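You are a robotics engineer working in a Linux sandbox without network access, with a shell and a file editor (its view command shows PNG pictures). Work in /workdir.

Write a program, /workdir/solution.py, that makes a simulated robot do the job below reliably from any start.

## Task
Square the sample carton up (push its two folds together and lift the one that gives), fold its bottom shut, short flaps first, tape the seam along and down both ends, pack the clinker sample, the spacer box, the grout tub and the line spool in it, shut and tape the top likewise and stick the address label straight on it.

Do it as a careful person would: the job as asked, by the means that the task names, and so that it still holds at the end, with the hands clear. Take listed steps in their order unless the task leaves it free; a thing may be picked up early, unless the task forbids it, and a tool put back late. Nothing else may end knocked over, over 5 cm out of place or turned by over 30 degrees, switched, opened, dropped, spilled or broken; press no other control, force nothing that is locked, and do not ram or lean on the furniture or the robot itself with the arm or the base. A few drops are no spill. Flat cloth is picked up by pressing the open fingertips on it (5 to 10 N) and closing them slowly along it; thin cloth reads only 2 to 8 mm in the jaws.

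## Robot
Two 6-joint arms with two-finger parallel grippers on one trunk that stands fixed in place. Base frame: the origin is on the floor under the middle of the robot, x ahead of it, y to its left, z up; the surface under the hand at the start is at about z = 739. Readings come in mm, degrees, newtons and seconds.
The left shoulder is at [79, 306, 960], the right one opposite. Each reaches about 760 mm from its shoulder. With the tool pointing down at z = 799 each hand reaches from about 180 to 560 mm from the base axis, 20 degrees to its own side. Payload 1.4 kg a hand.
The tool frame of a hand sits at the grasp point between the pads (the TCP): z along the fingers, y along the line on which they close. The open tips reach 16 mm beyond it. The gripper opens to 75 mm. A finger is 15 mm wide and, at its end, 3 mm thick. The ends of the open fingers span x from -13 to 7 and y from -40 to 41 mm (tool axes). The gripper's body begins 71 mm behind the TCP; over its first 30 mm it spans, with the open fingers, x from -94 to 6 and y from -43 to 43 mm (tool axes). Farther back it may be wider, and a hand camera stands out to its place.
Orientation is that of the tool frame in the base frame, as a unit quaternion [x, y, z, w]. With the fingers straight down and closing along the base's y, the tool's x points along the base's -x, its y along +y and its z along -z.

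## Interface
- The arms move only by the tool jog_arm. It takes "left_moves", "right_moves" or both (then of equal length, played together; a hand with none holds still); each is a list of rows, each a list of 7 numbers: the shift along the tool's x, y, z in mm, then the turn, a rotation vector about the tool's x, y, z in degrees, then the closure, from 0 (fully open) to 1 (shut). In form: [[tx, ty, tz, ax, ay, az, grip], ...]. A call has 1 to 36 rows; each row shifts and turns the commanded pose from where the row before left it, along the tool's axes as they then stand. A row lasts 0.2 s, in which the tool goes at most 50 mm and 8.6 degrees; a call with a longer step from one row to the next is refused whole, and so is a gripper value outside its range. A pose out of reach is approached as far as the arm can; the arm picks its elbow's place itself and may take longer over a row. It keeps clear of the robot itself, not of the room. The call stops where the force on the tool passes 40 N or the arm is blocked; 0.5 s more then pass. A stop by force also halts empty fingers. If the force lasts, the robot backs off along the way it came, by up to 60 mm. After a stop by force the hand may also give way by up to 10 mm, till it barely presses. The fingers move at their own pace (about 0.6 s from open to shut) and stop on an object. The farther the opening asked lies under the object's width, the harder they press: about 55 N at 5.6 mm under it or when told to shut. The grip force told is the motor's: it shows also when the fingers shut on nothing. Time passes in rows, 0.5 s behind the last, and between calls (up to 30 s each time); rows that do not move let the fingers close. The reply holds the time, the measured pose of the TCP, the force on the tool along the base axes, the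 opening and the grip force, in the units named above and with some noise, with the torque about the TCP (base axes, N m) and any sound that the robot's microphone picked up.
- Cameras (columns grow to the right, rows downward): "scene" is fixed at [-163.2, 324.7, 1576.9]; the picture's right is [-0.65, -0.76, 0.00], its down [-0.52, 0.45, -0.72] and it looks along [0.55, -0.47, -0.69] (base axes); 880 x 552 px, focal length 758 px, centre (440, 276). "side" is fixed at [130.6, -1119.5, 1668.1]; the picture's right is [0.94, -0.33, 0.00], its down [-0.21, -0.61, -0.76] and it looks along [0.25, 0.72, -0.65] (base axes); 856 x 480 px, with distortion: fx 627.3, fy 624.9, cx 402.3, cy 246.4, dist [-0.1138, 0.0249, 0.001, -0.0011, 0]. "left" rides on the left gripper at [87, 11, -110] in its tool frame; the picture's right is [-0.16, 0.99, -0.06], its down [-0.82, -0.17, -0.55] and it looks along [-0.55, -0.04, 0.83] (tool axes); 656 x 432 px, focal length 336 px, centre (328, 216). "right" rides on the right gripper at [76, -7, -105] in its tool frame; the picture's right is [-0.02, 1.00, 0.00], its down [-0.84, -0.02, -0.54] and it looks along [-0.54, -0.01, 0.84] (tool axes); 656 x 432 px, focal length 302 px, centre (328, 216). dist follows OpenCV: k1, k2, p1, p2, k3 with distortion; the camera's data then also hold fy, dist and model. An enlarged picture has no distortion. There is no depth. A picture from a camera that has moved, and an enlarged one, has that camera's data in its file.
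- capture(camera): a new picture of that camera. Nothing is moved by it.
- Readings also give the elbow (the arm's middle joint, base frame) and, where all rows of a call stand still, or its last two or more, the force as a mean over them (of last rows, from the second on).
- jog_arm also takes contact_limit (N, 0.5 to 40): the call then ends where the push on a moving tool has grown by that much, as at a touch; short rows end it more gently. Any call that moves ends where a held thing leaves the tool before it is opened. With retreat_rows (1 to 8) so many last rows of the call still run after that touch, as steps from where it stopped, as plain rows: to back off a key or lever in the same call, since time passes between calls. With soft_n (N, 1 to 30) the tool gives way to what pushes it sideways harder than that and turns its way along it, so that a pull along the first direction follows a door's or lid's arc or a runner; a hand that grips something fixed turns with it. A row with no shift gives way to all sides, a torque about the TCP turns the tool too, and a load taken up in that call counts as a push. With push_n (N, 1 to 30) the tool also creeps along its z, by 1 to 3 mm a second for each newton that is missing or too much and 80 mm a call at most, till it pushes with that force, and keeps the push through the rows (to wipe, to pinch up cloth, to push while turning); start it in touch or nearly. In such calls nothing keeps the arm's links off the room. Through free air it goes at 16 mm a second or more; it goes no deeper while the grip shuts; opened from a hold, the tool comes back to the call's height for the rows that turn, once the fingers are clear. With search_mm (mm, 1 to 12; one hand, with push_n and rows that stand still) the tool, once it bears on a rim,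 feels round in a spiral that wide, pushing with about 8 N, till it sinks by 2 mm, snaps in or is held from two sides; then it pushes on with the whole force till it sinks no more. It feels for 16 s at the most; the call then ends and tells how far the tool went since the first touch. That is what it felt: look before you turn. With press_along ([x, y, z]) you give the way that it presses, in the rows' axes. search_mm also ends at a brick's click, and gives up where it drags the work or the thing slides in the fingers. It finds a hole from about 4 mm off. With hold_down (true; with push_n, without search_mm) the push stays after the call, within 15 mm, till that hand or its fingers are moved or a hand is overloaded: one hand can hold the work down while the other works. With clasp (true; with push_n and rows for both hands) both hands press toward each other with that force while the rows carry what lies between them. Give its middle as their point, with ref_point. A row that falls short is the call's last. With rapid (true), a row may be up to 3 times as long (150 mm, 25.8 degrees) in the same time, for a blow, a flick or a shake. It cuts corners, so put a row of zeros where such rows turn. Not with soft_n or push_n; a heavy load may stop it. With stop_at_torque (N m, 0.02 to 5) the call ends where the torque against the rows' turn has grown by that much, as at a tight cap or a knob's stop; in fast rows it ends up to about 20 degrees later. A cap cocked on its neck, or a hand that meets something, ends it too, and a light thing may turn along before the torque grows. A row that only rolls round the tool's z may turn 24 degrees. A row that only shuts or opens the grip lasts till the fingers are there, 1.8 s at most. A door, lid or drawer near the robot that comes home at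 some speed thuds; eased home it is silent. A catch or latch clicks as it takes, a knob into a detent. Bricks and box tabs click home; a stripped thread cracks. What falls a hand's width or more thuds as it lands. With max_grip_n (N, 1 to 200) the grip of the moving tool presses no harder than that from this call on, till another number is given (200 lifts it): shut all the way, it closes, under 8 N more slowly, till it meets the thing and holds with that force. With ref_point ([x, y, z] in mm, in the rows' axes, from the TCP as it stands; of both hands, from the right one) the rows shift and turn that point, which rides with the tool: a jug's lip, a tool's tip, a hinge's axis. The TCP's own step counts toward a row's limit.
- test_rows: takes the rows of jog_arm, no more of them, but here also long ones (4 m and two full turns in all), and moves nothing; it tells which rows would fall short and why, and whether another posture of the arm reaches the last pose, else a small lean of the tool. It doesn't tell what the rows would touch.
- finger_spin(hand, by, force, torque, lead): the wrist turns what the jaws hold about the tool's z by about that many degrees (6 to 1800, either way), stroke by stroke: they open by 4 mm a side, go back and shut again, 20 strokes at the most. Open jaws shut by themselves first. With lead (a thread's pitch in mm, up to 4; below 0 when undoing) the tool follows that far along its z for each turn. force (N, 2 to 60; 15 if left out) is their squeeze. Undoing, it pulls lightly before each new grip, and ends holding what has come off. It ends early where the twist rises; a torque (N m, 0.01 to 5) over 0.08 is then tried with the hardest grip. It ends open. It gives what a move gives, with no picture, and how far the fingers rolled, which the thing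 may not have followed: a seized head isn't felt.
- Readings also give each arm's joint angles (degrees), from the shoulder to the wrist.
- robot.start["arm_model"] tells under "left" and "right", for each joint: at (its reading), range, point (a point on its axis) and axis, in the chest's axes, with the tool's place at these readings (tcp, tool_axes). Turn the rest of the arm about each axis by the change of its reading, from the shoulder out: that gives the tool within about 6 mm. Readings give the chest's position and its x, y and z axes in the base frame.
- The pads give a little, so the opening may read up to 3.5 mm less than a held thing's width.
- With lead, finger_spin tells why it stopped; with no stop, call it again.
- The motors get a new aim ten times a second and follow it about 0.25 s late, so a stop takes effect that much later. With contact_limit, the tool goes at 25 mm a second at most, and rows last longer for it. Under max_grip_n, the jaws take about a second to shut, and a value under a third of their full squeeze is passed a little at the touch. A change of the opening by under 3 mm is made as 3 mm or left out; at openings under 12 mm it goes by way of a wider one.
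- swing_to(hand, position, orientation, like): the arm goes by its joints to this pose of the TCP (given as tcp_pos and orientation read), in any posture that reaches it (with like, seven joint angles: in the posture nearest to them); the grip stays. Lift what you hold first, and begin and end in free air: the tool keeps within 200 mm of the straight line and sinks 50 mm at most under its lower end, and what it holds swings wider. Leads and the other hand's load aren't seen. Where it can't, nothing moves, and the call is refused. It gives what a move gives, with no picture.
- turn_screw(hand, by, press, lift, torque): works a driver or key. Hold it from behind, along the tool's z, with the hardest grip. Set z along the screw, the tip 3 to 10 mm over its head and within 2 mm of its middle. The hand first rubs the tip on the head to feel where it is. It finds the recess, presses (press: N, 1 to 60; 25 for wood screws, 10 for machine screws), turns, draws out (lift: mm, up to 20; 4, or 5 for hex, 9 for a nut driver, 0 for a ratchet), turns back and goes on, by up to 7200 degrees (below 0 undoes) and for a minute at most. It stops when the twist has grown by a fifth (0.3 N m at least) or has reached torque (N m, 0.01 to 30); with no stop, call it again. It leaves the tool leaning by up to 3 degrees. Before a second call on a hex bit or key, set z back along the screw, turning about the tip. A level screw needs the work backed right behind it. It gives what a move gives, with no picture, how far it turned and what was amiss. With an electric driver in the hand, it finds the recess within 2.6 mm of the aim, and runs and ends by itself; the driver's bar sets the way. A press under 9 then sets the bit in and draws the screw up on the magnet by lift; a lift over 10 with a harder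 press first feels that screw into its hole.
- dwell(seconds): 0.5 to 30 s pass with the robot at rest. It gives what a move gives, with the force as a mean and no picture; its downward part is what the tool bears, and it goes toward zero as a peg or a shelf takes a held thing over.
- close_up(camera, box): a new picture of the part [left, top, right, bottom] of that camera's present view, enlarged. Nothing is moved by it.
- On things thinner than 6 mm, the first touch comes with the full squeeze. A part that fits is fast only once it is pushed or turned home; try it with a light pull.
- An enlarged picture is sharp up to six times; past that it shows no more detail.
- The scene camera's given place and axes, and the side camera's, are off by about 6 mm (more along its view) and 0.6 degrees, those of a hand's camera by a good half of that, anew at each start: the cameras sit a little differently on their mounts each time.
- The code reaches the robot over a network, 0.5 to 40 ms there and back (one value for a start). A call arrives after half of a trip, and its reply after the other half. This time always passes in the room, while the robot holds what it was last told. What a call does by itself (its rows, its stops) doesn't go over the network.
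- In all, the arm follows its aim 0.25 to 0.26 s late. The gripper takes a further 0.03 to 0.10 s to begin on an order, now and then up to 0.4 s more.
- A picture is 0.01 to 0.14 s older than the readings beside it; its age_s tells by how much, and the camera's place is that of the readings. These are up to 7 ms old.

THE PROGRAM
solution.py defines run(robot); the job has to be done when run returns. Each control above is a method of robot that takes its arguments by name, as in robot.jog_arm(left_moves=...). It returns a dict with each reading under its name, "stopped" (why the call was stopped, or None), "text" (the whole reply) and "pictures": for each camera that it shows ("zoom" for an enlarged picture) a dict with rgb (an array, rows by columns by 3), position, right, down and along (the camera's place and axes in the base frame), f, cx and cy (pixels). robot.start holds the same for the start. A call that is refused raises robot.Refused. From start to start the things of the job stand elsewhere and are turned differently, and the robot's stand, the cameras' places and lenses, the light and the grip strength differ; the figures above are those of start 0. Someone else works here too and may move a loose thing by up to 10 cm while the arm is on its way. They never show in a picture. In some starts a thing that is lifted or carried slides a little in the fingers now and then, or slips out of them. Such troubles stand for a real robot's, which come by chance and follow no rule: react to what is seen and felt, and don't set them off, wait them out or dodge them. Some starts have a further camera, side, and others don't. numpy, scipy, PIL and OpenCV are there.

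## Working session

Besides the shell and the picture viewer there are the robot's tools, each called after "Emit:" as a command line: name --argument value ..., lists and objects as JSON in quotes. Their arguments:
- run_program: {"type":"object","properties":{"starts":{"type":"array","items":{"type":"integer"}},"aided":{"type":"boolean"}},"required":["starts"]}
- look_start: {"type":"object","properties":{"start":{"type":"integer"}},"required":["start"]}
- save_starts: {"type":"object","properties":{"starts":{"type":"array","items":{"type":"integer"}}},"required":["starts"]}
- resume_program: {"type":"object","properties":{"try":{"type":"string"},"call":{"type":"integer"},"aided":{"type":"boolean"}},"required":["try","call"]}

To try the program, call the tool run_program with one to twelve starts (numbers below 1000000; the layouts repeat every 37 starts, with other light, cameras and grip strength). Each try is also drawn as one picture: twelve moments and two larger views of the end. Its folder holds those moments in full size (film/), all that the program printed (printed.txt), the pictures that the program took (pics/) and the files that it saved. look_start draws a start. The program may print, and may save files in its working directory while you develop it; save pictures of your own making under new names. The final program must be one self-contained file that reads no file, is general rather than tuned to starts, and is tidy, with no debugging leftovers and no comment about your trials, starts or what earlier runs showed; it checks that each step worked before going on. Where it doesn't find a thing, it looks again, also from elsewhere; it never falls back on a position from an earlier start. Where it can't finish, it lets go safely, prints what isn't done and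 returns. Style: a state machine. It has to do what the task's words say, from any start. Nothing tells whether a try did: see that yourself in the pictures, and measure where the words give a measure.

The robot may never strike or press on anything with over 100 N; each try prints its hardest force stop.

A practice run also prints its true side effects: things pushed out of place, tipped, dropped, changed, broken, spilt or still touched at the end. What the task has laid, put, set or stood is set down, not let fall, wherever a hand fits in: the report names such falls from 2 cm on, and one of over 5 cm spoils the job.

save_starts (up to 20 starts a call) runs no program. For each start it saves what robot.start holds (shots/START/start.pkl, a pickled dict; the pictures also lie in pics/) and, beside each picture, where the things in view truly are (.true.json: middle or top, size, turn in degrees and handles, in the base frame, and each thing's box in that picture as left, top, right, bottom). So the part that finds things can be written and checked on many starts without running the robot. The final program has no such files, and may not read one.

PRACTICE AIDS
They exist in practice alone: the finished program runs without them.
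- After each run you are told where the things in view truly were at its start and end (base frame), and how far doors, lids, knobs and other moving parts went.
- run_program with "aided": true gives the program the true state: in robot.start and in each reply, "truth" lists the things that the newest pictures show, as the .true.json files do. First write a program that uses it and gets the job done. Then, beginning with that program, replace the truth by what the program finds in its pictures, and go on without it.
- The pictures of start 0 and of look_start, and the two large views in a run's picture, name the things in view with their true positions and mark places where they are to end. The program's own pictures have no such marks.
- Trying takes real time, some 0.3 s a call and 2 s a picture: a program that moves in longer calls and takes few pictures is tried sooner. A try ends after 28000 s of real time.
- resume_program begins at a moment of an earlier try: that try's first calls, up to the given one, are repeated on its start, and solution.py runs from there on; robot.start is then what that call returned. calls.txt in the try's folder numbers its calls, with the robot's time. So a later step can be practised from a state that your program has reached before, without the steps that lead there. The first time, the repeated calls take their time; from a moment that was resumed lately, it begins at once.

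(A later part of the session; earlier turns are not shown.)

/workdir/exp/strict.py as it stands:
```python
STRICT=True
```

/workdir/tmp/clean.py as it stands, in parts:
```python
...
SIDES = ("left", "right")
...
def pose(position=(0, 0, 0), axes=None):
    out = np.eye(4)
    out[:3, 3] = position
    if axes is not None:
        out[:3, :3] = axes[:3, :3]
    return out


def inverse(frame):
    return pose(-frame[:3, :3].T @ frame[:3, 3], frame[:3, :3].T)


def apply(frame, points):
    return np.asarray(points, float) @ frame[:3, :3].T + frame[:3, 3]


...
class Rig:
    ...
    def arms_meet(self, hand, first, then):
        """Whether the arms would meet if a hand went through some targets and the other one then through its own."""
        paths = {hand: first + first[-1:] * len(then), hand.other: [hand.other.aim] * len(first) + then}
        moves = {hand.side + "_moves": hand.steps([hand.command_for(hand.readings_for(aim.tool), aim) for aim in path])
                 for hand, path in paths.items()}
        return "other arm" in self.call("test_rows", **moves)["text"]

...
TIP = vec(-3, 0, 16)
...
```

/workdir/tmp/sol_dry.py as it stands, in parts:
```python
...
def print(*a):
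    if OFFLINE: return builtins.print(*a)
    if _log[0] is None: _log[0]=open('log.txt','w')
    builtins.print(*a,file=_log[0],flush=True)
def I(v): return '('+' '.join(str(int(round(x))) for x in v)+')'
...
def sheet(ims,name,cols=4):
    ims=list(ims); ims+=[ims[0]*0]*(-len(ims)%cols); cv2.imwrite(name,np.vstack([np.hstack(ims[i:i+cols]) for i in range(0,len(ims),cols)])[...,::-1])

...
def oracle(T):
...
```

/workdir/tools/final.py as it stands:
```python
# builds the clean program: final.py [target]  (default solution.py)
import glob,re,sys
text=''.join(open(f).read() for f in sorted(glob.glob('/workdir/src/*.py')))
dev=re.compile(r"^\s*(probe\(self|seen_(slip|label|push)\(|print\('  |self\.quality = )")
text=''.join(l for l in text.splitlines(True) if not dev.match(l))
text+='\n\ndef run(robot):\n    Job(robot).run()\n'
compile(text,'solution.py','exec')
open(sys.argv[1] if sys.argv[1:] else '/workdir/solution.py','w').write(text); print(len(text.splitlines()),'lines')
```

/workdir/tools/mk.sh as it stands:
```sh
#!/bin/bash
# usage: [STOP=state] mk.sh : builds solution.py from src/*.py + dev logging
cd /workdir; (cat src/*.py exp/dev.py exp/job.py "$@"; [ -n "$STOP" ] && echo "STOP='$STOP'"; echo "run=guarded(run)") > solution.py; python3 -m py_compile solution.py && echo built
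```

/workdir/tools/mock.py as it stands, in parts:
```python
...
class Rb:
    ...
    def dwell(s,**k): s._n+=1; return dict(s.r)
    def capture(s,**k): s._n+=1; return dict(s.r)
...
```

```bash
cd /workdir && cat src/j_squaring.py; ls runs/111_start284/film
```

```text
# ---------------------------------------------------------------- squaring the carton up

OPENING = ((0, 2), (6, 2.8), (12, 3.7), (17, 4.5), (21, 6), (18, 9), (14, 14), (11, 22), (10, 32), (9, 44))  # newtons, degrees
PUSHES = ((0, 1), (-2, 1.1), (2, 1.1), (-1, 1.2), (1, 1.2))  # how much higher and harder each attempt pushes
RISING = ((10, 57), (10, 70), (12, 82), (14, 92))


def foremost(way, axes):
    """From the middle of the shut fingers' end to its corner or edge that faces the other hand."""
    return np.clip(100 * way * axes[0], (-10, -3, 0), (10, 3, 0))


@functools.lru_cache(maxsize=None)
def pokes(way):
    """Tool axes in which nothing but that corner or edge meets a fold, the plainest first."""
    flanks = np.array([(x, y, -12) for x in (-23, 10) for y in (-5, 5)])
    swings, leans = ((0, 25), (35, 48, 22, 62)) if way > 0 else ((0,), (-16,))
    options = [pointing(swing, lean, roll) @ rot(tilt * Y)
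               for swing, tilt, lean, roll in itertools.product(swings, (0, -12, 12, -24, 24, -36, -48), leans, (-90, 90))]
    return [axes for axes in options if (way * (flanks - foremost(way, axes)) @ axes[0]).max() < -0.4]


def fingertip(hand, frame, point, axes, force=(0, 0, 0)):
    """That corner or edge on a point, or as low over it as the bench allows; all is given in a frame."""
    spot = foremost(hand.way, axes)
    lowest = axes[2] @ spot + np.abs(axes[2]) @ (10, 3, 0) - 0.7
    return touching(hand, apply(frame, np.maximum(point, (-math.inf, -math.inf, lowest))), frame[:3, :3] @ axes,
                    frame[:3, :3] @ force, TIP + spot)


def fold_stop(hand, folds, axes, harder=1, start=2):
    """The left hand's legs in squaring: its tips stand against the left fold, at x = -110 of a frame."""
    def at(force=0, corner=2, x=0, up=0):
        push, on_bench = force * cos(0.88 * max(corner, start)), not up and axes[2] @ foremost(1, axes) > 1
        return fingertip(hand, folds, (x - 110, 0, up + 3), axes, (push, 0, -(3 + push / 5) * on_bench))

    return {"reach": [at(x=-7, up=80), at(x=-7, up=12), fingertip(hand, folds, (-117, 0, 0), axes, -3 * Z)],
            "aim": [at(up=1), at()],
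            "open": [at(harder * force, corner) for force, corner in OPENING],
            "undo": [at(8, 22), at(8), at(), at(x=-8, up=8), at(x=-20, up=80)],
            "rise": [at(*stage) for stage in RISING],
            "leave": [at(x=-8, up=8), at(x=-20, up=80)]}


def fold_push(hand, folds, axes, harder=1, start=2):
    """The right hand's legs in squaring: its tips press into the crease of the right fold and lead it up and over."""
    def at(force=0, corner=start, out=0, up=0):
        corner = max(corner, start * (out <= 0))
        slope = np.interp(corner, (0, 92, 110, 122), (0, 81, 81, 69))
        point = (110 + (160 + out) * cos(corner), 0, up + 3 + (160 + out) * sin(corner))
        return fingertip(hand, folds, point, axes, -force * vec(cos(slope), 0, sin(slope)))

    return {"reach": [at(0, 2, 14, 70), at(0, 2, 14, 8), fingertip(hand, folds, (284, 0, 0), axes, -3 * Z)],
            "aim": [at(0, corner, 14) for corner in np.linspace(2, start, 1 + int(start // 8))],
            "creep": [at(out=19), at(out=6)],
            "open": [at(harder * force, corner, -2) for force, corner in OPENING],
            "undo": [at(8, 22), at(8), at(), at(out=14, up=8), at(out=14, up=70)],
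            "rise": [at(*stage) for stage in RISING],
            "over": [at(12, 100), at(8, 110), at(5, 122), at(5, 136)],
            "leave": [at(2, 122), at(1, 108), at(0, 94), at(0, 90, 0, 40)]}


def dragging(hand, start, goal, spot, pitch):
    """A hand's legs in drawing the flat carton over the bench with the fingertips pressed on a spot of it."""
    def at(share, up=0, force=(0, 0, 0)):
        point = apply(blend(placed(*start), placed(*goal), share), (*spot, 10 + up))
        return touching(hand, point, pointing(hand.bearing(point), pitch), force, TIP + 10 * X)

    way = (at(1).tool - at(0).tool)[:3, 3]
    pull = 3 * way / max(norm(way), 25) - 7 * Z
    return {"reach": [at(0, 60), at(0), at(0, 0, -7 * Z)], "draw": [at(share, 0, pull) for share in (0, 0.5, 1)],
            "leave": [at(1, 0, -4 * Z), at(1), at(1, 60)]}


class Squaring:
    """A plan for opening the flat carton at a place: each hand's axes, the room that they have and the space that all takes."""

    def __init__(self, rig, place, loose):
        self.rig, self.loose = rig, loose
        self.place, self.folds = place, placed(*place[:2], place[2] - 90) @ pose(-5 * X)
        self.ways, self.axes = {rig.left: fold_stop, rig.right: fold_push}, {}
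        fixed = rig.obstacles("backdrop", CARTON, GUN, *LOADS)
        self.space = np.vstack([outline(self.carton(corner).blocks(), 30) for corner in (2, 135)])
        self.margin = block_clearance(self.space, rig.obstacles("bench", "backdrop", CARTON, GUN, *LOADS))
        for hand in rig.hands:
            if self.margin > -4:
                options = sorted(pokes(hand.way), key=lambda axes: -min(10, self.room_at_fold(hand, axes, fixed + loose)))
                self.axes[hand], margin = best_of(options, functools.partial(self.room, hand, fixed), 7)
                self.margin = min(self.margin, margin)
                self.space = np.vstack([self.space, hand.sweep(whole(self.legs(hand)), 0)])

    def allows_drawing(self, start):
        """Whether the carton can be drawn here and may end a little off; the space grows to cover that."""
        nearby = [Squaring(self.rig, self.place + vec(*miss), self.loose) for miss in ((8, 8, -2), (8, -8, 2))]
        way = [outline(flat_carton(*place), 30) for place in np.linspace(start, self.place, 5)[1:]]
        self.space = np.vstack([self.space, *way, *(plan.space for plan in nearby)])
        room = min(block_clearance(np.vstack(way), self.rig.things[FEEDER]), *(plan.margin for plan in nearby))
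        return room > 2 and bool(self.drawing(start, GUN, *LOADS))

    def drawing(self, start, *but):
        """Each hand's legs in drawing the carton here; one hand alone can shift it but not turn it."""
        blocks, (left, right) = self.rig.obstacles("backdrop", CARTON, *but), self.rig.hands
        teams = [{left: (80, 30), right: (-150, -210)}, {right: (-80, -110, -50)}]
        for team in teams[:1 + (abs(self.place[2] - start[2]) < 4)]:
            best = {hand: best_of((dragging(hand, start, self.place, (x, y), pitch)
                                   for pitch in (15, 30, 45, 58) for x in (0, -45, -105) for y in ys),
                                  lambda legs: hand.margin(whole(legs), blocks, 0), 8) for hand, ys in team.items()}
            if all(margin > 2 for _, margin in best.values()):
                return {hand: legs for hand, (legs, _) in best.items()}
        return {}

    def carton(self, corner):
        return Carton(*self.folds[:2, 3], self.place[2], True, False, corner)

    def legs(self, hand, offset=(0, 0, 0), harder=1, start=2):
        return self.ways[hand](hand, self.folds @ pose(offset), self.axes[hand], harder, start)

    def room_at_fold(self, hand, axes, blocks):
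        """The room of a hand at its fold; its camera must not come down on the bench before its fingertips do."""
        aim = fingertip(hand, self.folds, (87 - 203 * hand.way, 0, 6), axes)
        *_, height, radius = carried(aim.tool, hand.shape(0))[0]
        return min(hand.margin([aim], blocks, 0), height - radius - 4)

    def room(self, hand, blocks, axes):
        margin = self.room_at_fold(hand, axes, blocks)
        if margin < -4:
            return margin
        legs = self.ways[hand](hand, self.folds, axes)
        body = hand.sweep(legs["rise"][-1:], 0)
        return min(hand.margin(whole(legs), blocks, 0), block_clearance(body[body[:, 3] > 8], self.carton(90).blocks()) + 7)
00_0s.png
01_27s.png
02_50s.png
03_89s.png
04_116s.png
05_172s.png
06_222s.png
07_288s.png
08_368s.png
09_461s.png
10_572s.png
11_686s.png
```

View /workdir/runs/111_start284/film.png

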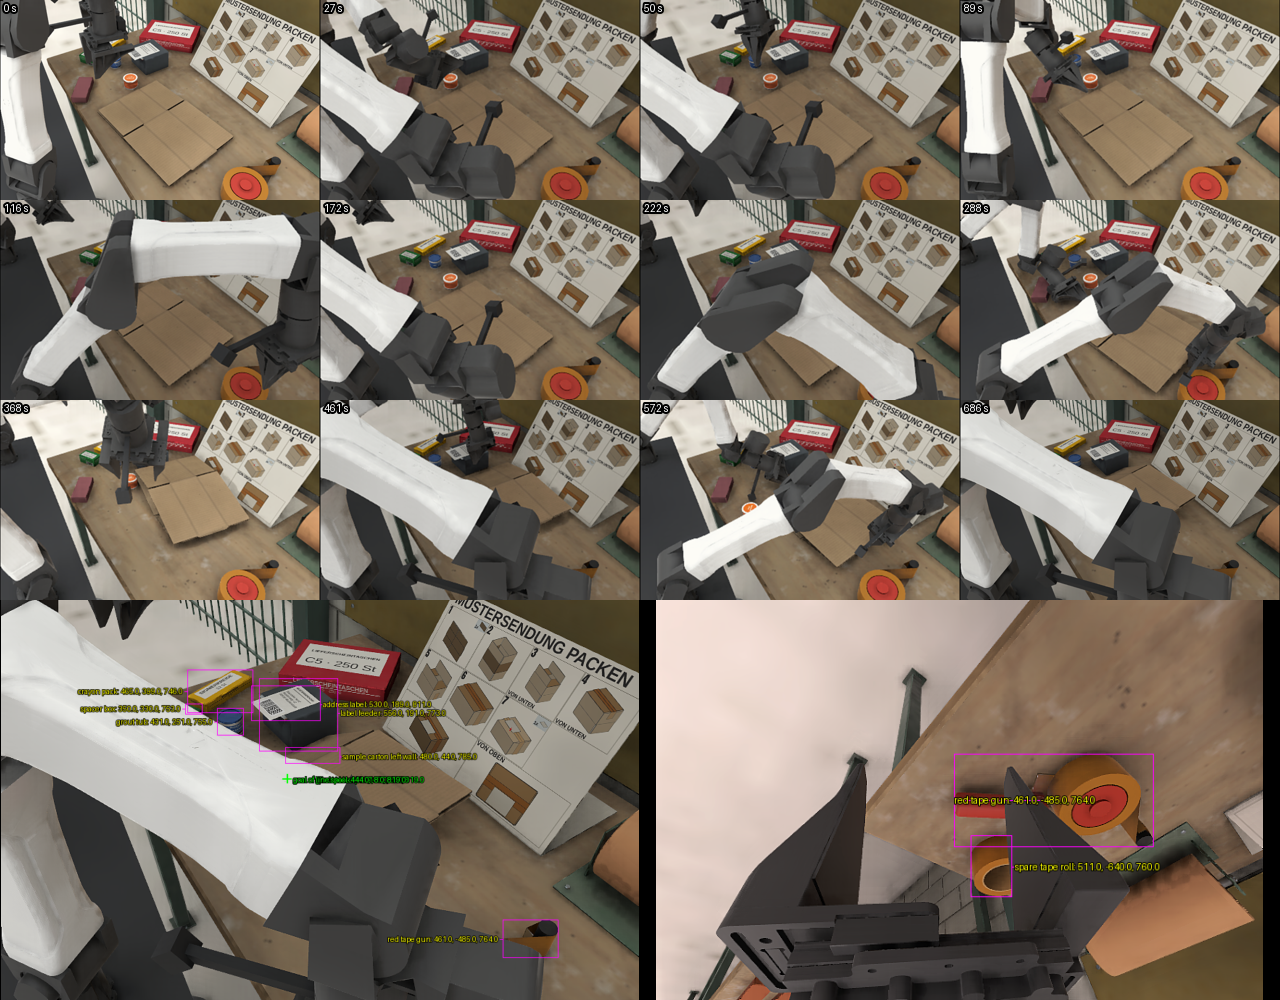

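```bash
cd /workdir && STOP=stand tools/mk.sh exp/strict.py; grep -l "slid off" runs/*/log.txt | tr '\n' ' '; grep -l "neither fold\|did not open" runs/{09[5-9],1*}_*/log.txt | tr '\n' ' '
```

```text
built
runs/088_start9/log.txt runs/090_start9/log.txt runs/094_start22/log.txt runs/102_start268/log.txt runs/102_start269/log.txt 
```

Emit:
run_program --starts '[284]' --aided true

```text
start 284: the program ran to its end; ended at 349 s after 294 calls; force stops 0; side effects: none; picture: runs/112_start284/film.png
truly, at the start (base frame, mm): sample carton middle [423.0, -55.0, 737.0], turned -79.0 degrees; clinker sample middle [263.0, 152.0, 748.0], turned 60.0 degrees; sample carton inside top [379.0, -64.0, 819.0], turned -79.0 degrees; spacer box middle [350.0, 330.0, 753.0], turned 122.0 degrees; grout tub middle [431.0, 251.0, 755.0], turned 27.0 degrees; line spool middle [434.0, 102.0, 754.0], turned 155.0 degrees; address label middle [530.0, 189.0, 811.0], turned -85.0 degrees; sample carton left bottom flap middle [332.0, -42.0, 744.0], turned to 0.0 degrees (shut 90.0, open 0.0); sample carton front bottom flap middle [334.0, -73.0, 737.0], turned to 0.0 degrees (shut 90.0, open 0.0); label feeder middle [556.0, 191.0, 773.0], turned -85.0 degrees; sample carton left wall middle [417.0, -26.0, 744.0], turned to 2.0 degrees (shut 90.0, open 0.0); sample carton back bottom flap middle [364.0, -230.0, 747.0], turned to 0.0 degrees (shut 90.0, open 0.0); crayon pack middle [465.0, 399.0, 746.0], turned 24.0 degrees; sample carton right bottom flap middle [374.0, -258.0, 740.0], turned to -0.0 degrees (shut 90.0, open 0.0); sample carton back wall middle [454.0, -212.0, 747.0], turned to 178.0 degrees (shut 90.0, open 0.0); sample carton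 left top flap middle [503.0, -9.0, 744.0], turned to 0.0 degrees (shut 90.0, open 0.0)
truly, at the end (base frame, mm): sample carton middle [430.0, -93.0, 737.0], turned -71.0 degrees; clinker sample middle [263.0, 152.0, 748.0], turned 60.0 degrees; sample carton inside top [388.0, -107.0, 819.0], turned -71.0 degrees; spacer box middle [350.0, 330.0, 753.0], turned 122.0 degrees; grout tub middle [431.0, 251.0, 755.0], turned 27.0 degrees; line spool middle [434.0, 102.0, 754.0], turned 155.0 degrees; address label middle [530.0, 189.0, 811.0], turned -85.0 degrees; sample carton back bottom flap middle [344.0, -124.0, 901.0], turned to 0.0 degrees (shut 90.0, open 0.0); sample carton back wall middle [431.0, -94.0, 901.0], turned to 90.8 degrees (shut 90.0, open 0.0); sample carton right bottom flap middle [384.0, -228.0, 819.0], turned to -0.0 degrees (shut 90.0, open 0.0); sample carton right wall middle [466.0, -199.0, 819.0], turned to 89.2 degrees (shut 90.0, open 0.0); sample carton back top flap middle [517.0, -65.0, 901.0], turned to 0.0 degrees (shut 90.0, open 0.0); sample carton left bottom flap middle [311.0, -16.0, 819.0], turned to 0.0 degrees (shut 90.0, open 0.0); sample carton left wall middle [394.0, 12.0, 819.0], turned to 89.2 degrees (shut 90.0, open 0.0); sample carton right top flap middle [549.0, -171.0, 819.0], turned to -0.0 degrees (shut 90.0, open 0.0); sample carton front bottom flap middle [343.0, -122.0, 737.0], turned to 0.0 degrees (shut 90.0, open 0.0)
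truly, parts that move: sample carton left bottom flap turns from 90 (shut) to 0 (open) degrees: 0 at the start, 0 to 0 on the way, 0 at the end; sample carton front bottom flap turns from 90 (shut) to 0 (open) degrees: 0 at the start, 0 to 0 on the way, 0 at the end; sample carton left wall turns from 90 (shut) to 0 (open) degrees: 2 at the start, 2 to 135 on the way, 89.2 at the end; sample carton back bottom flap turns from 90 (shut) to 0 (open) degrees: 0 at the start, 0 to 0 on the way, 0 at the end; sample carton right bottom flap turns from 90 (shut) to 0 (open) degrees: -0 at the start, -0 to -0 on the way, -0 at the end; sample carton back wall turns from 90 (shut) to 0 (open) degrees: 178 at the start, 45 to 178 on the way, 90.8 at the end; sample carton left top flap turns from 90 (shut) to 0 (open) degrees: 0 at the start, 0 to 0 on the way, 0 at the end; sample carton right wall turns from 90 (shut) to 0 (open) degrees: 2 at the start, 2 to 135 on the way, 89.2 at the end
```

```bash
cd /workdir && cat runs/112_start284/log.txt | cut -c1-200; grep -A60 -m1 "square" runs/112_start284/trace.txt | sed 's/<genexpr><//; s/|.*//' | cut -c1-190 | tail -48; awk '$2>262 && $2<330' runs/111_start284/calls.txt | tr '\n' ';' | sed 's/ s / /g; s/jog_arm/j/g; s/test_rows/t/g'
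```

```text
1 SURVEY
  gauge (-10 4 0) 0.1 resid 1.4 W (485, -200, 35) ['scene', 'side']
142 CLEAR
  151 find tape gun (488 -448 38) q0.60 err (0 3 -1)
  miss tape gun right (0 0) q0.67
  down 0 (-1 0 0) open 24
  176 find tape gun (475 -452 37) q0.62 err (0 2 -1)
176 CLEAR
176 DRAW
  195 drawn (-6 1 -4)(1 -1 1) d(0 -43 -15)(9 0 0) W2 F 0 -0 ? 0 L(1 149 1)f(6 5 1)w0.0 R(6 -80 -9)f(6 2 1)w0.0 
  206 find sample carton (422 -96 20) q0.55 err (-1 -2 0)
  goal (425 -100 20)
206 CLEAR
206 SQUARE
  creep -1.2
  creep -1.7
  creep -0.4
  269 span -2.2 d(49 24 0)(-1 0 0) W40 F 0 -0 ? 0 L(-54 170 2)f(5 7 0)w0.0 R(48 -170 -3)f(3 -9 -2)w0.0 
  281 over d(-23 58 -3)(-1 0 0) W135 F ? -0 0 0 R(54 -60 -1)f(9 -3 -2)w0.0 
  295 track (418 -89 19) W89 (0 0 0 0) q0.49 | true d(0 1 -2)(0 0 0) W89 F 0 -0 0 0
217 square L(7 203 2)e(1 -1 2)f(2 0 0)w0.0 d(0 1 -1)(0 0 0) W2 F 0 -0 0 ?  
219 square L(-7 206 1)e(-2 2 1)f(4 1 1)w0.0 d(0 1 -1)(0 0 0) W2 F 0 -0 0 ?  
221 square R(11 -202 -5)e(1 0 0)f(1 -2 -2)w0.0 d(0 1 -2)(0 0 0) W2 F 0 -0 ? 0  
223 square R(-6 -202 -5)e(-1 1 1)f(4 1 2)w0.0 d(0 1 -2)(0 0 0) W2 F 0 -0 ? 0  
225 square L(-4 195 -2)e(3 -2 -2)f(0 1 1)w0.0 d(0 1 -2)(0 0 0) W2 F 0 -0 ? 0  
227 settle L(-7 197 -1)e(0 0 -1)f(4 2 0)w0.0 d(0 1 -2)(0 0 0) W2 F 0 -0 ? 0  
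229 square L(-8 198 -1)e(-1 1 -1)f(7 3 1)w0.0 d(0 1 -2)(0 0 0) W2 F 0 -0 ? 0  
231 square R(-1 -198 -2)e(-2 3 3)f(0 2 5)w0.0 d(0 1 -2)(0 0 0) W2 F 0 -0 ? 0  
233 square R(0 -191 -5)e(-1 2 0)f(0 -1 -1)w0.0 d(0 1 -2)(0 0 0) W2 F 0 -0 ? 0  
235 square R(-1 -191 -5)e(-3 3 1)f(0 -1 -2)w0.0 d(0 1 -1)(0 0 0) W2 F 0 -0 ? 0  
237 square R(1 -192 -5)e(-2 1 1)f(-1 -1 -2)w0.0 d(0 1 -1)(0 0 0) W2 F 0 -0 ? 0  
239 square L(-7 198 -2)e(0 0 -2)f(4 1 0)w0.0 R(1 -186 -6)e(-2 0 0)f(1 -1 -1)w0.0 d(0 6 -1)(0 0 0) W2 F 0 -0 ? 0  
  push f2 W2.0 x0
242 square L(-6 195 0)e(1 -2 0)f(5 8 1)w0.0 R(1 -181 -4)e(-4 4 2)f(0 -7 1)w0.0 d(0 6 -1)(0 0 0) W2 F 0 -0 ? 0  
  push f7 W2.0 x-7
245 square L(-6 195 -1)e(1 -3 -1)f(5 12 0)w0.0 R(4 -178 -1)e(-3 7 4)f(-1 -13 -3)w0.0 d(2 7 0)(-1 0 0) W2 F 0 -0 ? 0  
  push f13 W2.0 x-10
248 square L(-4 193 -2)e(3 -4 -2)f(6 17 0)w0.0 R(7 -175 -1)e(-3 9 4)f(0 -18 0)w0.0 d(3 6 1)(-1 0 0) W4 F 0 -0 ? 0  
  push f18 W4.3 x-14
251 square L(-4 193 -2)e(3 -5 -2)f(6 21 0)w0.0 R(11 -173 0)e(-3 11 6)f(0 -20 1)w0.0 d(5 7 1)(-1 0 0) W6 F 0 -0 ? 0  
  push f20 W5.8 x-17
254 square L(-4 193 -2)e(3 -4 -2)f(7 17 0)w0.0 R(13 -175 1)e(-9 8 6)f(1 -17 1)w0.0 d(6 7 1)(-1 0 0) W6 F 0 -0 ? 0  
  push f17 W6.3 x-14
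257 square L(-5 194 -3)e(2 -4 -2)f(4 14 0)w0.0 R(25 -175 3)e(-10 5 8)f(1 -12 2)w0.0 d(13 8 2)(-2 0 0) W11 F 0 -0 ? 0  
  push f12 W11.1 x-11
260 square L(-5 194 -2)e(2 -4 -2)f(5 10 0)w0.0 R(45 -173 3)e(-12 1 9)f(0 -10 1)w0.0 d(22 9 2)(-2 0 0) W18 F 0 -0 ? 0  
  push f10 W17.9 x-7
263 square L(-6 194 -3)e(1 -3 -2)f(3 8 -1)w0.0 R(70 -163 2)e(-11 -1 7)f(2 -9 0)w0.0 d(35 15 1)(-2 0 0) W28 F 0 -0 ? 0  
  push f9 W27.7 x-5
266 square L(-6 194 -2)e(1 -3 -2)f(4 7 0)w0.0 R(97 -146 1)e(-10 -5 6)f(3 -9 -2)w0.0 d(49 24 0)(-1 0 0) W40 F 0 -0 ? 0  
  push f10 W39.5 x-2
270 square L(-7 196 -3)e(1 -2 -3)f(4 -1 0)w0.0 R(154 -27 -2)e(-3 -4 4)f(13 -1 2)w0.0 d(79 86 -1)(-1 0 -1) W91 F 0 -0 ? 0  
272 square L(-6 134 -1)e(-1 1 -1)f(-1 1 -1)w0.0 d(0 2 -1)(-1 0 0) W91 F 0 -0 ? 0  
274 travel L(108 516 -24)e(-2 0 1)f(0 -1 -1)w0.0 d(0 2 -1)(-1 0 0) W91 F ? -0 0 0  
277 square R(31 -2 -2)e(0 -5 4)f(9 -4 -1)w0.0 d(-23 58 -3)(-1 0 0) W135 F ? -0 0 0  
279 square R(31 -2 -2)e(0 -5 4)f(9 -3 -1)w0.0 d(-23 58 -3)(-1 0 0) W135 F ? -0 0 0  
282 square R(119 -114 -5)e(-1 -2 1)f(-3 0 2)w0.0 d(0 1 -1)(-2 0 0) W89 F ? -0 0 0  
284 travel L(226 326 -6)e(1 0 2)f(1 0 -1)w74.8 d(0 1 -1)(-2 0 0) W89 F ? -0 0 0  
287 travel R(220 -93 145)e(-1 -1 1)f(1 0 -1)w75.1 d(0 1 -1)(-1 0 0) W89 F 0 -0 0 0  
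290 inspect R(221 -92 146)e(0 0 1)f(0 0 0)w75.1 d(0 1 -1)(-1 0 0) W89 F 0 -0 0 0  
204 263.4 j;205 264.2 swing_to;206 264.2 capture;207 264.2 close_up;208 264.2 close_up;209 264.6 t;210 272.1 j;211 272.8 swing_to;212 272.9 t;213 277.0 j;214 277.7 swing_to;215 277.7 capture;216 277.8 capture;217 277.8 close_up;218 277.8 close_up;219 280.2 t;220 281.7 j;221 281.7 t;222 284.4 j;223 284.4 t;224 286.0 j;225 286.0 t;226 288.3 j;227 288.3 t;228 290.0 j;229 290.1 t;230 291.0 j;231 291.0 t;232 292.3 j;233 292.3 t;234 294.1 j;235 294.1 t;236 296.0 j;237 296.0 t;238 296.9 j;239 296.9 t;240 298.9 j;241 298.9 t;242 300.8 j;243 300.8 t;244 302.5 j;245 302.5 t;246 304.1 j;247 304.1 t;248 305.4 j;249 305.4 t;250 307.0 j;251 307.1 t;252 308.4 j;253 308.4 t;254 309.7 j;255 309.7 t;256 311.3 j;257 311.3 t;258 314.4 j;259 314.4 t;260 315.1 j;261 315.2 t;262 317.3 j;263 317.3 t;264 318.4 j;265 318.4 t;266 320.6 j;267 321.6 t;268 329.4 j;269 329.4 t;
```

```bash
cd /workdir && cat > exp/peek.py <<'EOF'

def run(robot):
    r=robot.dwell(seconds=0.5); T={}; ims=[]
    for c in('left','right','scene','side'):
        try: p=robot.capture(camera=c)
        except Exception: continue
        T.update({t['name']:t for t in p.get('truth',[])}); ims.append(cv2.resize(p['pictures'][c]['rgb'],(600,380)))
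    B,th,F=oracle(T); builtins.print('W',th,I(B[:3,3]),np.round(B[:3,:3],2).tolist())
    for s in SIDES:
        t=pose(r[s+'_tcp_pos'],Rotation.from_quat(r[s+'_orientation']).as_matrix()); builtins.print(s,I(apply(t,TIP)),I(apply(inverse(B)@t,TIP)),I(r[s+'_wrist_force']),np.round(t[:3,:3].T,2).tolist())
    sheet(ims,'peek.png',2)
EOF
tools/mk.sh exp/peek.py
```

```text
built
```

Emit:
resume_program --try "111_start284" --call 256 --aided true

```text
start 284: the program ran to its end; ended at 312 s after 5 calls; force stops 0; side effects: sample carton is still touched; sample carton right is still touched; picture: runs/113_start284/film.png
truly, at the start (base frame, mm): sample carton middle [423.0, -55.0, 737.0], turned -79.0 degrees; clinker sample middle [263.0, 152.0, 748.0], turned 60.0 degrees; sample carton inside top [379.0, -64.0, 819.0], turned -79.0 degrees; spacer box middle [350.0, 330.0, 753.0], turned 122.0 degrees; grout tub middle [431.0, 251.0, 755.0], turned 27.0 degrees; line spool middle [434.0, 102.0, 754.0], turned 155.0 degrees; address label middle [530.0, 189.0, 811.0], turned -85.0 degrees; sample carton left bottom flap middle [332.0, -42.0, 744.0], turned to 0.0 degrees (shut 90.0, open 0.0); sample carton front bottom flap middle [334.0, -73.0, 737.0], turned to 0.0 degrees (shut 90.0, open 0.0); label feeder middle [556.0, 191.0, 773.0], turned -85.0 degrees; sample carton left wall middle [417.0, -26.0, 744.0], turned to 2.0 degrees (shut 90.0, open 0.0); sample carton back bottom flap middle [364.0, -230.0, 747.0], turned to 0.0 degrees (shut 90.0, open 0.0); crayon pack middle [465.0, 399.0, 746.0], turned 24.0 degrees; sample carton right bottom flap middle [374.0, -258.0, 740.0], turned to -0.0 degrees (shut 90.0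, open 0.0); sample carton back wall middle [454.0, -212.0, 747.0], turned to 178.0 degrees (shut 90.0, open 0.0); sample carton left top flap middle [503.0, -9.0, 744.0], turned to 0.0 degrees (shut 90.0, open 0.0)
truly, at the end (base frame, mm): sample carton middle [431.0, -90.0, 737.0], turned -72.0 degrees; clinker sample middle [263.0, 152.0, 748.0], turned 60.0 degrees; sample carton inside top [388.0, -104.0, 819.0], turned -72.0 degrees; spacer box middle [350.0, 330.0, 753.0], turned 122.0 degrees; grout tub middle [431.0, 251.0, 755.0], turned 27.0 degrees; line spool middle [434.0, 102.0, 754.0], turned 155.0 degrees; address label middle [530.0, 189.0, 811.0], turned -85.0 degrees; sample carton left wall middle [415.0, -43.0, 792.0], turned to 39.6 degrees (shut 90.0, open 0.0); sample carton right wall middle [485.0, -255.0, 789.0], turned to 39.6 degrees (shut 90.0, open 0.0); sample carton back wall middle [469.0, -207.0, 843.0], turned to 140.4 degrees (shut 90.0, open 0.0); sample carton left top flap middle [498.0, -16.0, 792.0], turned to 0.0 degrees (shut 90.0, open 0.0); sample carton left bottom flap middle [332.0, -70.0, 792.0], turned to 0.0 degrees (shut 90.0, open 0.0); sample carton right bottom flap middle [401.0, -282.0, 789.0], turned to -0.0 degrees (shut 90.0, open 0.0); sample carton back bottom flap middle [382.0, -236.0, 843.0], turned to 0.0 degrees (shut 90.0, open 0.0); sample carton back top flap middle [556.0, -179.0, 843.0], turned to 0.0 degrees (shut 90.0, open 0.0); sample carton front bottom flap middle [344.0, -119.0, 737.0], turned to 0.0 degrees (shut 90.0, open 0.0)
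truly, parts that move: sample carton left bottom flap turns from 90 (shut) to 0 (open) degrees: 0 at the start, 0 to 0 on the way, 0 at the end; sample carton front bottom flap turns from 90 (shut) to 0 (open) degrees: 0 at the start, 0 to 0 on the way, 0 at the end; sample carton left wall turns from 90 (shut) to 0 (open) degrees: 2 at the start, 2 to 39.6 on the way, 39.6 at the end; sample carton back bottom flap turns from 90 (shut) to 0 (open) degrees: 0 at the start, 0 to 0 on the way, 0 at the end; sample carton right bottom flap turns from 90 (shut) to 0 (open) degrees: -0 at the start, -0 to -0 on the way, -0 at the end; sample carton back wall turns from 90 (shut) to 0 (open) degrees: 178 at the start, 140.4 to 178 on the way, 140.4 at the end; sample carton left top flap turns from 90 (shut) to 0 (open) degrees: 0 at the start, 0 to 0 on the way, 0 at the end; sample carton right wall turns from 90 (shut) to 0 (open) degrees: 2 at the start, 2 to 39.6 on the way, 39.6 at the end
W 39.6 (450 -149 790) [[-0.0, -0.31, -0.95], [0.0, 0.95, -0.31], [1.0, -0.0, -0.0]]
left (387 13 747) (-43 174 10) (-2 6 5) [[0.95, 0.31, -0.0], [0.14, -0.41, 0.9], [0.28, -0.86, -0.43]]
right (508 -310 839) (48 -171 -5) (2 -7 3) [[-0.93, -0.3, -0.21], [-0.34, 0.91, 0.22], [0.13, 0.28, -0.95]]
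```

Emit:
resume_program --try "111_start284" --call 258 --aided true

```text
start 284: the program ran to its end; ended at 316 s after 5 calls; force stops 0; side effects: sample carton is still touched; sample carton right is still touched; sample carton left is still touched; picture: runs/114_start284/film.png
truly, at the start (base frame, mm): sample carton middle [423.0, -55.0, 737.0], turned -79.0 degrees; clinker sample middle [263.0, 152.0, 748.0], turned 60.0 degrees; sample carton inside top [379.0, -64.0, 819.0], turned -79.0 degrees; spacer box middle [350.0, 330.0, 753.0], turned 122.0 degrees; grout tub middle [431.0, 251.0, 755.0], turned 27.0 degrees; line spool middle [434.0, 102.0, 754.0], turned 155.0 degrees; address label middle [530.0, 189.0, 811.0], turned -85.0 degrees; sample carton left bottom flap middle [332.0, -42.0, 744.0], turned to 0.0 degrees (shut 90.0, open 0.0); sample carton front bottom flap middle [334.0, -73.0, 737.0], turned to 0.0 degrees (shut 90.0, open 0.0); label feeder middle [556.0, 191.0, 773.0], turned -85.0 degrees; sample carton left wall middle [417.0, -26.0, 744.0], turned to 2.0 degrees (shut 90.0, open 0.0); sample carton back bottom flap middle [364.0, -230.0, 747.0], turned to 0.0 degrees (shut 90.0, open 0.0); crayon pack middle [465.0, 399.0, 746.0], turned 24.0 degrees; sample carton right bottom flap middle [374.0, -258.0, 740.0], turned to -0.0 degrees (shut 90.0, open 0.0); sample carton back wall middle [454.0, -212.0, 747.0], turned to 178.0 degrees (shut 90.0, open 0.0); sample carton left top flap middle [503.0, -9.0, 744.0], turned to 0.0 degrees (shut 90.0, open 0.0)
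truly, at the end (base frame, mm): sample carton middle [427.0, -93.0, 738.0], turned -74.0 degrees; clinker sample middle [263.0, 152.0, 748.0], turned 60.0 degrees; spacer box middle [350.0, 330.0, 753.0], turned 122.0 degrees; line spool middle [434.0, 102.0, 754.0], turned 155.0 degrees; address label middle [530.0, 189.0, 811.0], turned -85.0 degrees; sample carton right wall middle [457.0, -201.0, 819.0], turned to 90.1 degrees (shut 90.0, open 0.0); sample carton left wall middle [396.0, 14.0, 821.0], turned to 90.1 degrees (shut 90.0, open 0.0); sample carton right bottom flap middle [373.0, -225.0, 819.0], turned to -0.0 degrees (shut 90.0, open 0.0); sample carton right top flap middle [541.0, -177.0, 819.0], turned to -0.0 degrees (shut 90.0, open 0.0); sample carton left bottom flap middle [312.0, -10.0, 821.0], turned to 0.0 degrees (shut 90.0, open 0.0); sample carton left top flap middle [480.0, 38.0, 821.0], turned to 0.0 degrees (shut 90.0, open 0.0); sample carton back wall middle [427.0, -94.0, 902.0], turned to 89.9 degrees (shut 90.0, open 0.0); sample carton back bottom flap middle [339.0, -119.0, 902.0], turned to 0.0 degrees (shut 90.0, open 0.0); sample carton front bottom flap middle [339.0, -118.0, 738.0], turned to 0.0 degrees (shut 90.0, open 0.0); sample carton front top flap middle [514.0, -68.0, 738.0], turned to 0.0 degrees (shut 90.0, open 0.0); sample carton back top flap middle [515.0, -69.0, 902.0], turned to 0.0 degrees (shut 90.0, open 0.0)
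truly, parts that move: sample carton left bottom flap turns from 90 (shut) to 0 (open) degrees: 0 at the start, 0 to 0 on the way, 0 at the end; sample carton front bottom flap turns from 90 (shut) to 0 (open) degrees: 0 at the start, 0 to 0 on the way, 0 at the end; sample carton left wall turns from 90 (shut) to 0 (open) degrees: 2 at the start, 2 to 90.1 on the way, 90.1 at the end; sample carton back bottom flap turns from 90 (shut) to 0 (open) degrees: 0 at the start, 0 to 0 on the way, 0 at the end; sample carton right bottom flap turns from 90 (shut) to 0 (open) degrees: -0 at the start, -0 to -0 on the way, -0 at the end; sample carton back wall turns from 90 (shut) to 0 (open) degrees: 178 at the start, 89.9 to 178 on the way, 89.9 at the end; sample carton left top flap turns from 90 (shut) to 0 (open) degrees: 0 at the start, 0 to 0 on the way, 0 at the end; sample carton right wall turns from 90 (shut) to 0 (open) degrees: 39.6 at the start, 39.6 to 90.1 on the way, 90.1 at the end
W 90.1 (427 -93 820) [[0.0, -0.27, -0.96], [-0.01, 0.96, -0.27], [1.0, 0.01, -0.0]]
left (385 13 747) (-74 113 11) (0 0 3) [[0.95, 0.31, -0.01], [0.14, -0.41, 0.9], [0.28, -0.86, -0.43]]
right (457 -200 860) (41 -111 0) (2 -1 0) [[-0.94, -0.3, -0.14], [-0.33, 0.92, 0.21], [0.07, 0.24, -0.97]]
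```

```bash
cd /workdir && python3 -c "
import cv2,numpy as np
a,b=(cv2.imread('runs/%s_start284/peek.png'%r) for r in ('113','114'))
cv2.imwrite('tmp/m.jpg',np.vstack([a[:380],b[:380]]))"
```

```text
(no output)
```

View /workdir/tmp/m.jpg

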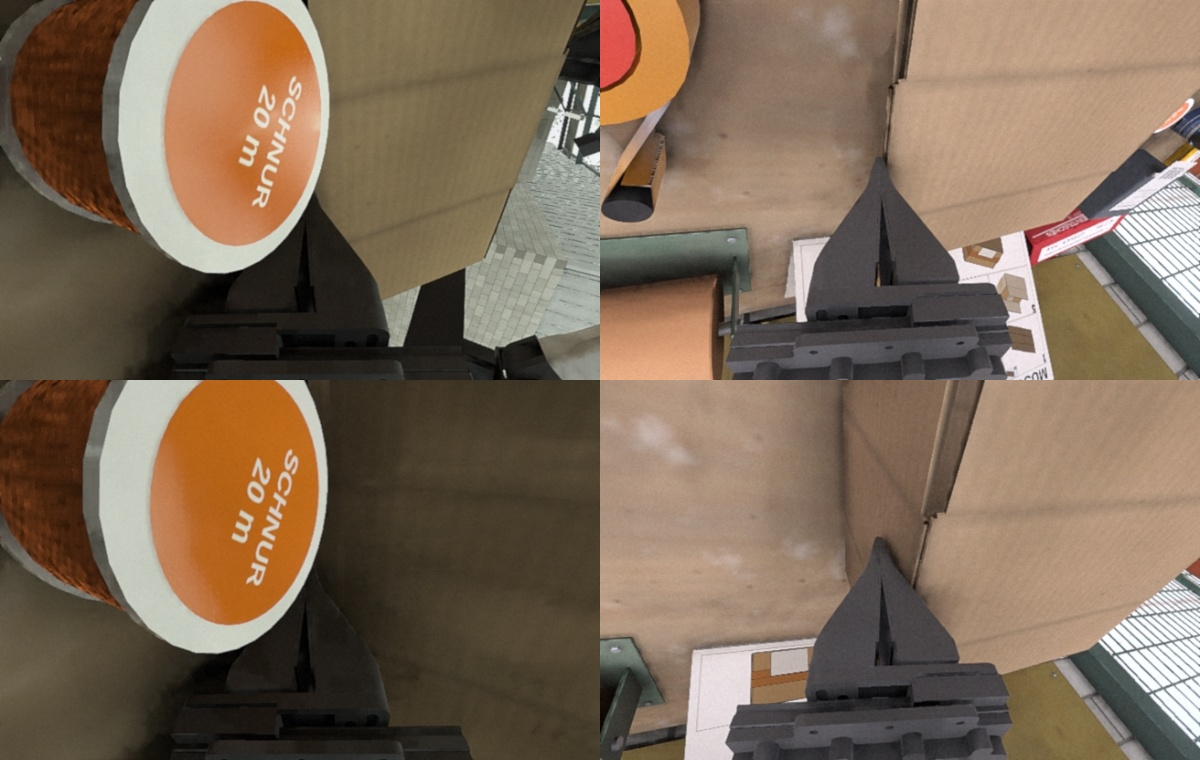

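```bash
cd /workdir; for r in 088_start9 090_start9 094_start22 102_start268 102_start269; do echo == $r; grep -B5 -A9 -m1 "slid off" runs/$r/log.txt | cut -c1-150 | grep -v "^  at\|RECOVER\|CLEAR\|miss\|down"; done; for r in 102_start268 102_start269; do grep -E "square|back_off" runs/$r/trace.txt | sed 's/<genexpr><//; s/|.*//' | cut -c1-120 | sed -n '7,26p'; echo; done
```

```text
== 088_start9
  creep -1.2
  creep 1.0
  creep -0.4
  259 trouble d(-1 30 -1)(-2 0 0) W2 F 0 -0 0 ? L(26 136 11)f(-2 -1 -1)w0.0 R(11 -180 -1)f(-1 1 3)w0.0 
Trouble in trying to square the carton up: a fingertip slid off its fold
  281 track (499 -44 7) W2 (0 1 0 1) q0.63 | true d(-1 0 -1)(0 0 0) W2 F 0 -0 0 0
  290 find sample carton (499 -44 7) q0.58 err (499 -44 7)
290 DRAW
  307 drawn (-3 0 -4)(-1 -2 2) d(-1 -29 -7)(3 0 0) W2 F 0 -0 ? 0 L(3 146 -1)f(6 5 2)w0.0 R(8 -80 -8)f(6 3 1)w0.0 
  318 find sample carton (505 -73 10) q0.59 err (-1 -1 0)
  goal (505 -80 10)
== 090_start9
  creep -0.9
  creep -2.1
  creep 0.1
  267 trouble d(-1 27 -1)(-1 0 0) W2 F 0 -0 0 0 L(25 139 12)f(0 0 0)w0.0 R(10 -176 -1)f(0 0 0)w0.0 
Trouble in trying to square the carton up: a fingertip slid off its fold
  289 track (500 -48 7) W3 (2 2 -1 2) q0.63 | true d(-2 1 0)(0 0 0) W2 F 0 -0 0 0
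  298 find sample carton (499 -47 7) q0.59 err (499 -47 7)
298 DRAW
  315 drawn (-3 1 -3)(1 -1 2) d(-1 -24 -6)(3 0 0) W2 F 0 -0 ? 0 L(4 145 -2)f(7 5 2)w0.0 R(8 -81 -11)f(6 2 2)w0.0 
  326 find sample carton (503 -72 9) q0.60 err (0 -2 0)
  goal (505 -80 10)
== 094_start22
  creep 0.7
  creep 0.7
  272 span -1.4 d(46 21 -2)(1 0 0) W37 F 0 -0 0 ? L(-45 172 -7)f(0 7 1)w0.0 R(43 -176 -8)f(3 -8 1)w0.0 
  276 trouble d(0 -7 -4)(2 0 0) W86 F 0 -0 0 ? L(-79 119 -7)f(-1 2 1)w0.0 R(34 -120 -14)f(1 -2 0)w0.0 
Trouble in trying to square the carton up: a fingertip slid off its fold
  296 track (483 -212 -31) W26 (2 0 -2 1) q0.49 | true d(0 0 0)(0 0 0) W26 F 0 -0 0 0
296 DRAW
  298 trouble d(0 0 0)(0 0 0) W26 F 0 -0 0 0 
Trouble in trying to square the carton up: there is no room to draw the carton
  314 track (484 -212 -31) W26 (2 -1 -2 2) q0.54 | true d(0 0 1)(0 0 0) W26 F 0 -0 ? 0
== 102_start268
  creep -3.0
  creep -2.9
  creep 1.7
  creep -0.4
Trouble in trying to square the carton up: a fingertip slid off its fold
  471 track (499 -35 7) W2 (0 2 -1 0) q0.64 | true 
  480 find sample carton (499 -35 7) q0.59 err (0 0 0)
480 DRAW
  490 find clinker sample (219 169 89) q0.49 err (0 0 0)
  499 find sample carton (499 -36 7) q0.59 err (0 0 0)
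  508 find spacer box (298 44 51) q0.45 err (0 0 0)
== 102_start269
235 SQUARE
  creep -1.7
  creep -0.5
Trouble in trying to square the carton up: a fingertip slid off its fold
  291 track (465 -99 -4) W2 (1 0 0 1) q0.53 | true 
  300 find sample carton (465 -100 -4) q0.53 err (0 0 0)
  309 find spacer box (285 23 60) q0.63 err (0 0 0)
  338 find spacer box (269 51 90) q0.61 err (0 0 0)
357 back_off R(221 -138 99)e(-1 1 0)f(-2 1 2)w74.7   
359 back_off L(187 585 166)e(0 1 1)f(1 0 -2)w75.0   
385 back_off R(220 -139 98)e(-1 1 0)f(2 0 -1)w74.7   
387 back_off L(188 584 166)e(0 0 0)f(-1 -1 -1)w75.0   
422 square L(9 213 -5)e(0 1 -2)f(0 0 1)w0.0   
426 square L(5 210 -3)e(6 -2 -1)f(7 1 1)w0.0   
428 square R(9 -203 -5)e(-1 0 1)f(0 0 -1)w0.0   
430 square R(-6 -202 -4)e(-1 0 2)f(4 1 2)w0.0   
432 square L(5 206 -3)e(1 0 0)f(-2 0 0)w0.0   
434 square L(5 206 -3)e(1 0 0)f(-1 0 0)w0.0   
436 square R(-3 -203 -3)e(-4 -2 3)f(-1 0 -3)w0.0   
438 square R(-2 -194 -5)e(-3 0 0)f(-2 -2 -3)w0.0   
440 square R(-2 -192 -3)e(-5 2 2)f(0 1 2)w0.0   
442 square R(2 -194 -4)e(-2 -1 1)f(0 0 -2)w0.0   
444 square R(0 -193 -4)e(-3 0 1)f(0 0 -1)w0.0   
446 square L(4 206 -3)e(0 0 0)f(0 1 0)w0.0 R(2 -188 -5)e(-2 -2 1)f(-1 -4 -4)w0.0   
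448 square L(25 170 6)e(20 -34 9)f(-2 0 0)w0.0 R(8 -148 1)e(2 36 6)f(0 -1 -3)w0.0   
450 back_off R(7 -148 2)e(-1 0 0)f(1 1 2)w0.0   
452 back_off R(81 -171 13)e(-2 -1 1)f(0 2 4)w0.0   
454 back_off L(27 168 5)e(2 0 -1)f(-2 -1 0)w0.0   

260 square R(2 -201 -4)e(0 1 1)f(-1 -1 -1)w0.0   
262 square R(0 -192 -4)e(-2 2 2)f(0 0 0)w0.0   
264 square R(1 -193 -5)e(-2 1 1)f(0 0 -1)w0.0   
266 square L(6 205 -3)e(1 0 0)f(0 0 -1)w0.0 R(2 -187 -5)e(-1 -1 0)f(0 -1 -2)w0.0   
268 square L(24 170 7)e(18 -33 10)f(-3 0 0)w0.0 R(7 -152 4)e(2 32 9)f(1 0 0)w0.0   
270 back_off R(7 -153 4)e(0 -1 0)f(0 0 1)w0.0   
272 back_off R(80 -175 15)e(-2 0 1)f(-1 -1 -1)w0.0   
274 back_off L(24 169 9)e(0 0 0)f(0 0 0)w0.0   
276 back_off L(79 185 50)e(-1 1 1)f(0 0 0)w0.0   
383 square L(9 212 -3)e(0 0 0)f(0 0 0)w0.0   
385 square L(6 210 -4)e(7 -2 -1)f(8 1 2)w0.0   
387 square R(11 -204 -4)e(0 -1 1)f(0 0 -1)w0.0   
389 square R(-5 -204 -3)e(-1 -2 2)f(5 0 1)w0.0   
391 square L(6 205 -3)e(0 0 -1)f(-3 0 0)w0.0   
393 square L(6 205 -3)e(0 0 -1)f(-1 0 0)w0.0   
395 square R(-2 -203 -3)e(-2 0 3)f(-1 -1 -1)w0.0   
397 square R(-2 -194 -5)e(-2 1 1)f(-2 -1 -1)w0.0   
399 square R(-2 -194 -4)e(-2 0 2)f(0 0 -1)w0.0   
401 square R(-1 -194 -4)e(-2 1 2)f(0 -1 -1)w0.0   
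403 square L(6 205 -3)e(0 0 -1)f(-1 0 -1)w0.0 R(0 -188 -6)e(-1 -1 0)f(-1 -1 0)w0.0   
```

Emit:
resume_program --try "111_start284" --call 262 --aided true

```text
start 284: the program ran to its end; ended at 318 s after 5 calls; force stops 0; side effects: sample carton right is still touched; sample carton left is still touched; picture: runs/115_start284/film.png
truly, at the start (base frame, mm): sample carton middle [423.0, -55.0, 737.0], turned -79.0 degrees; clinker sample middle [263.0, 152.0, 748.0], turned 60.0 degrees; sample carton inside top [379.0, -64.0, 819.0], turned -79.0 degrees; spacer box middle [350.0, 330.0, 753.0], turned 122.0 degrees; grout tub middle [431.0, 251.0, 755.0], turned 27.0 degrees; line spool middle [434.0, 102.0, 754.0], turned 155.0 degrees; address label middle [530.0, 189.0, 811.0], turned -85.0 degrees; sample carton left bottom flap middle [332.0, -42.0, 744.0], turned to 0.0 degrees (shut 90.0, open 0.0); sample carton front bottom flap middle [334.0, -73.0, 737.0], turned to 0.0 degrees (shut 90.0, open 0.0); label feeder middle [556.0, 191.0, 773.0], turned -85.0 degrees; sample carton left wall middle [417.0, -26.0, 744.0], turned to 2.0 degrees (shut 90.0, open 0.0); sample carton back bottom flap middle [364.0, -230.0, 747.0], turned to 0.0 degrees (shut 90.0, open 0.0); crayon pack middle [465.0, 399.0, 746.0], turned 24.0 degrees; sample carton right bottom flap middle [374.0, -258.0, 740.0], turned to -0.0 degrees (shut 90.0, open 0.0); sample carton back wall middle [454.0, -212.0, 747.0], turned to 178.0 degrees (shut 90.0, open 0.0); sample carton left top flap middle [503.0, -9.0, 744.0], turned to 0.0 degrees (shut 90.0, open 0.0)
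truly, at the end (base frame, mm): sample carton middle [424.0, -89.0, 772.0], turned -74.0 degrees; clinker sample middle [263.0, 152.0, 748.0], turned 60.0 degrees; spacer box middle [350.0, 330.0, 753.0], turned 122.0 degrees; grout tub middle [431.0, 251.0, 755.0], turned 27.0 degrees; line spool middle [434.0, 102.0, 754.0], turned 155.0 degrees; address label middle [530.0, 189.0, 811.0], turned -85.0 degrees; sample carton right wall middle [456.0, -205.0, 887.0], turned to 61.4 degrees (shut 90.0, open 0.0); sample carton left wall middle [398.0, 0.0, 819.0], turned to 61.4 degrees (shut 90.0, open 0.0); sample carton right bottom flap middle [372.0, -229.0, 885.0], turned to -0.0 degrees (shut 90.0, open 0.0); sample carton back wall middle [430.0, -116.0, 933.0], turned to 118.6 degrees (shut 90.0, open 0.0); sample carton right top flap middle [540.0, -181.0, 888.0], turned to -0.0 degrees (shut 90.0, open 0.0); sample carton left bottom flap middle [314.0, -24.0, 818.0], turned to 0.0 degrees (shut 90.0, open 0.0); sample carton left top flap middle [482.0, 24.0, 821.0], turned to 0.0 degrees (shut 90.0, open 0.0); sample carton back bottom flap middle [342.0, -141.0, 932.0], turned to 0.0 degrees (shut 90.0, open 0.0); sample carton back top flap middle [517.0, -91.0, 935.0], turned to 0.0 degrees (shut 90.0, open 0.0); sample carton front bottom flap middle [337.0, -114.0, 771.0], turned to 0.0 degrees (shut 90.0, open 0.0)
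truly, parts that move: sample carton left bottom flap turns from 90 (shut) to 0 (open) degrees: 0 at the start, 0 to 0 on the way, 0 at the end; sample carton front bottom flap turns from 90 (shut) to 0 (open) degrees: 0 at the start, 0 to 0 on the way, 0 at the end; sample carton left wall turns from 90 (shut) to 0 (open) degrees: 2 at the start, 2 to 90.1 on the way, 61.4 at the end; sample carton back bottom flap turns from 90 (shut) to 0 (open) degrees: 0 at the start, 0 to 0 on the way, 0 at the end; sample carton right bottom flap turns from 90 (shut) to 0 (open) degrees: -0 at the start, -0 to -0 on the way, -0 at the end; sample carton back wall turns from 90 (shut) to 0 (open) degrees: 178 at the start, 89.9 to 178 on the way, 118.6 at the end; sample carton left top flap turns from 90 (shut) to 0 (open) degrees: 0 at the start, 0 to 0 on the way, 0 at the end; sample carton right wall turns from 90 (shut) to 0 (open) degrees: 39.6 at the start, 39.6 to 90.1 on the way, 61.4 at the end
W 61.4 (427 -102 853) [[-0.1, -0.26, -0.96], [0.29, 0.91, -0.28], [0.95, -0.31, -0.02]]
left (385 13 747) (-63 149 10) (0 0 3) [[0.95, 0.31, -0.01], [0.14, -0.41, 0.9], [0.28, -0.86, -0.43]]
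right (457 -221 937) (42 -142 3) (0 0 -1) [[-0.94, -0.3, -0.14], [-0.32, 0.93, 0.19], [0.07, 0.22, -0.97]]
```

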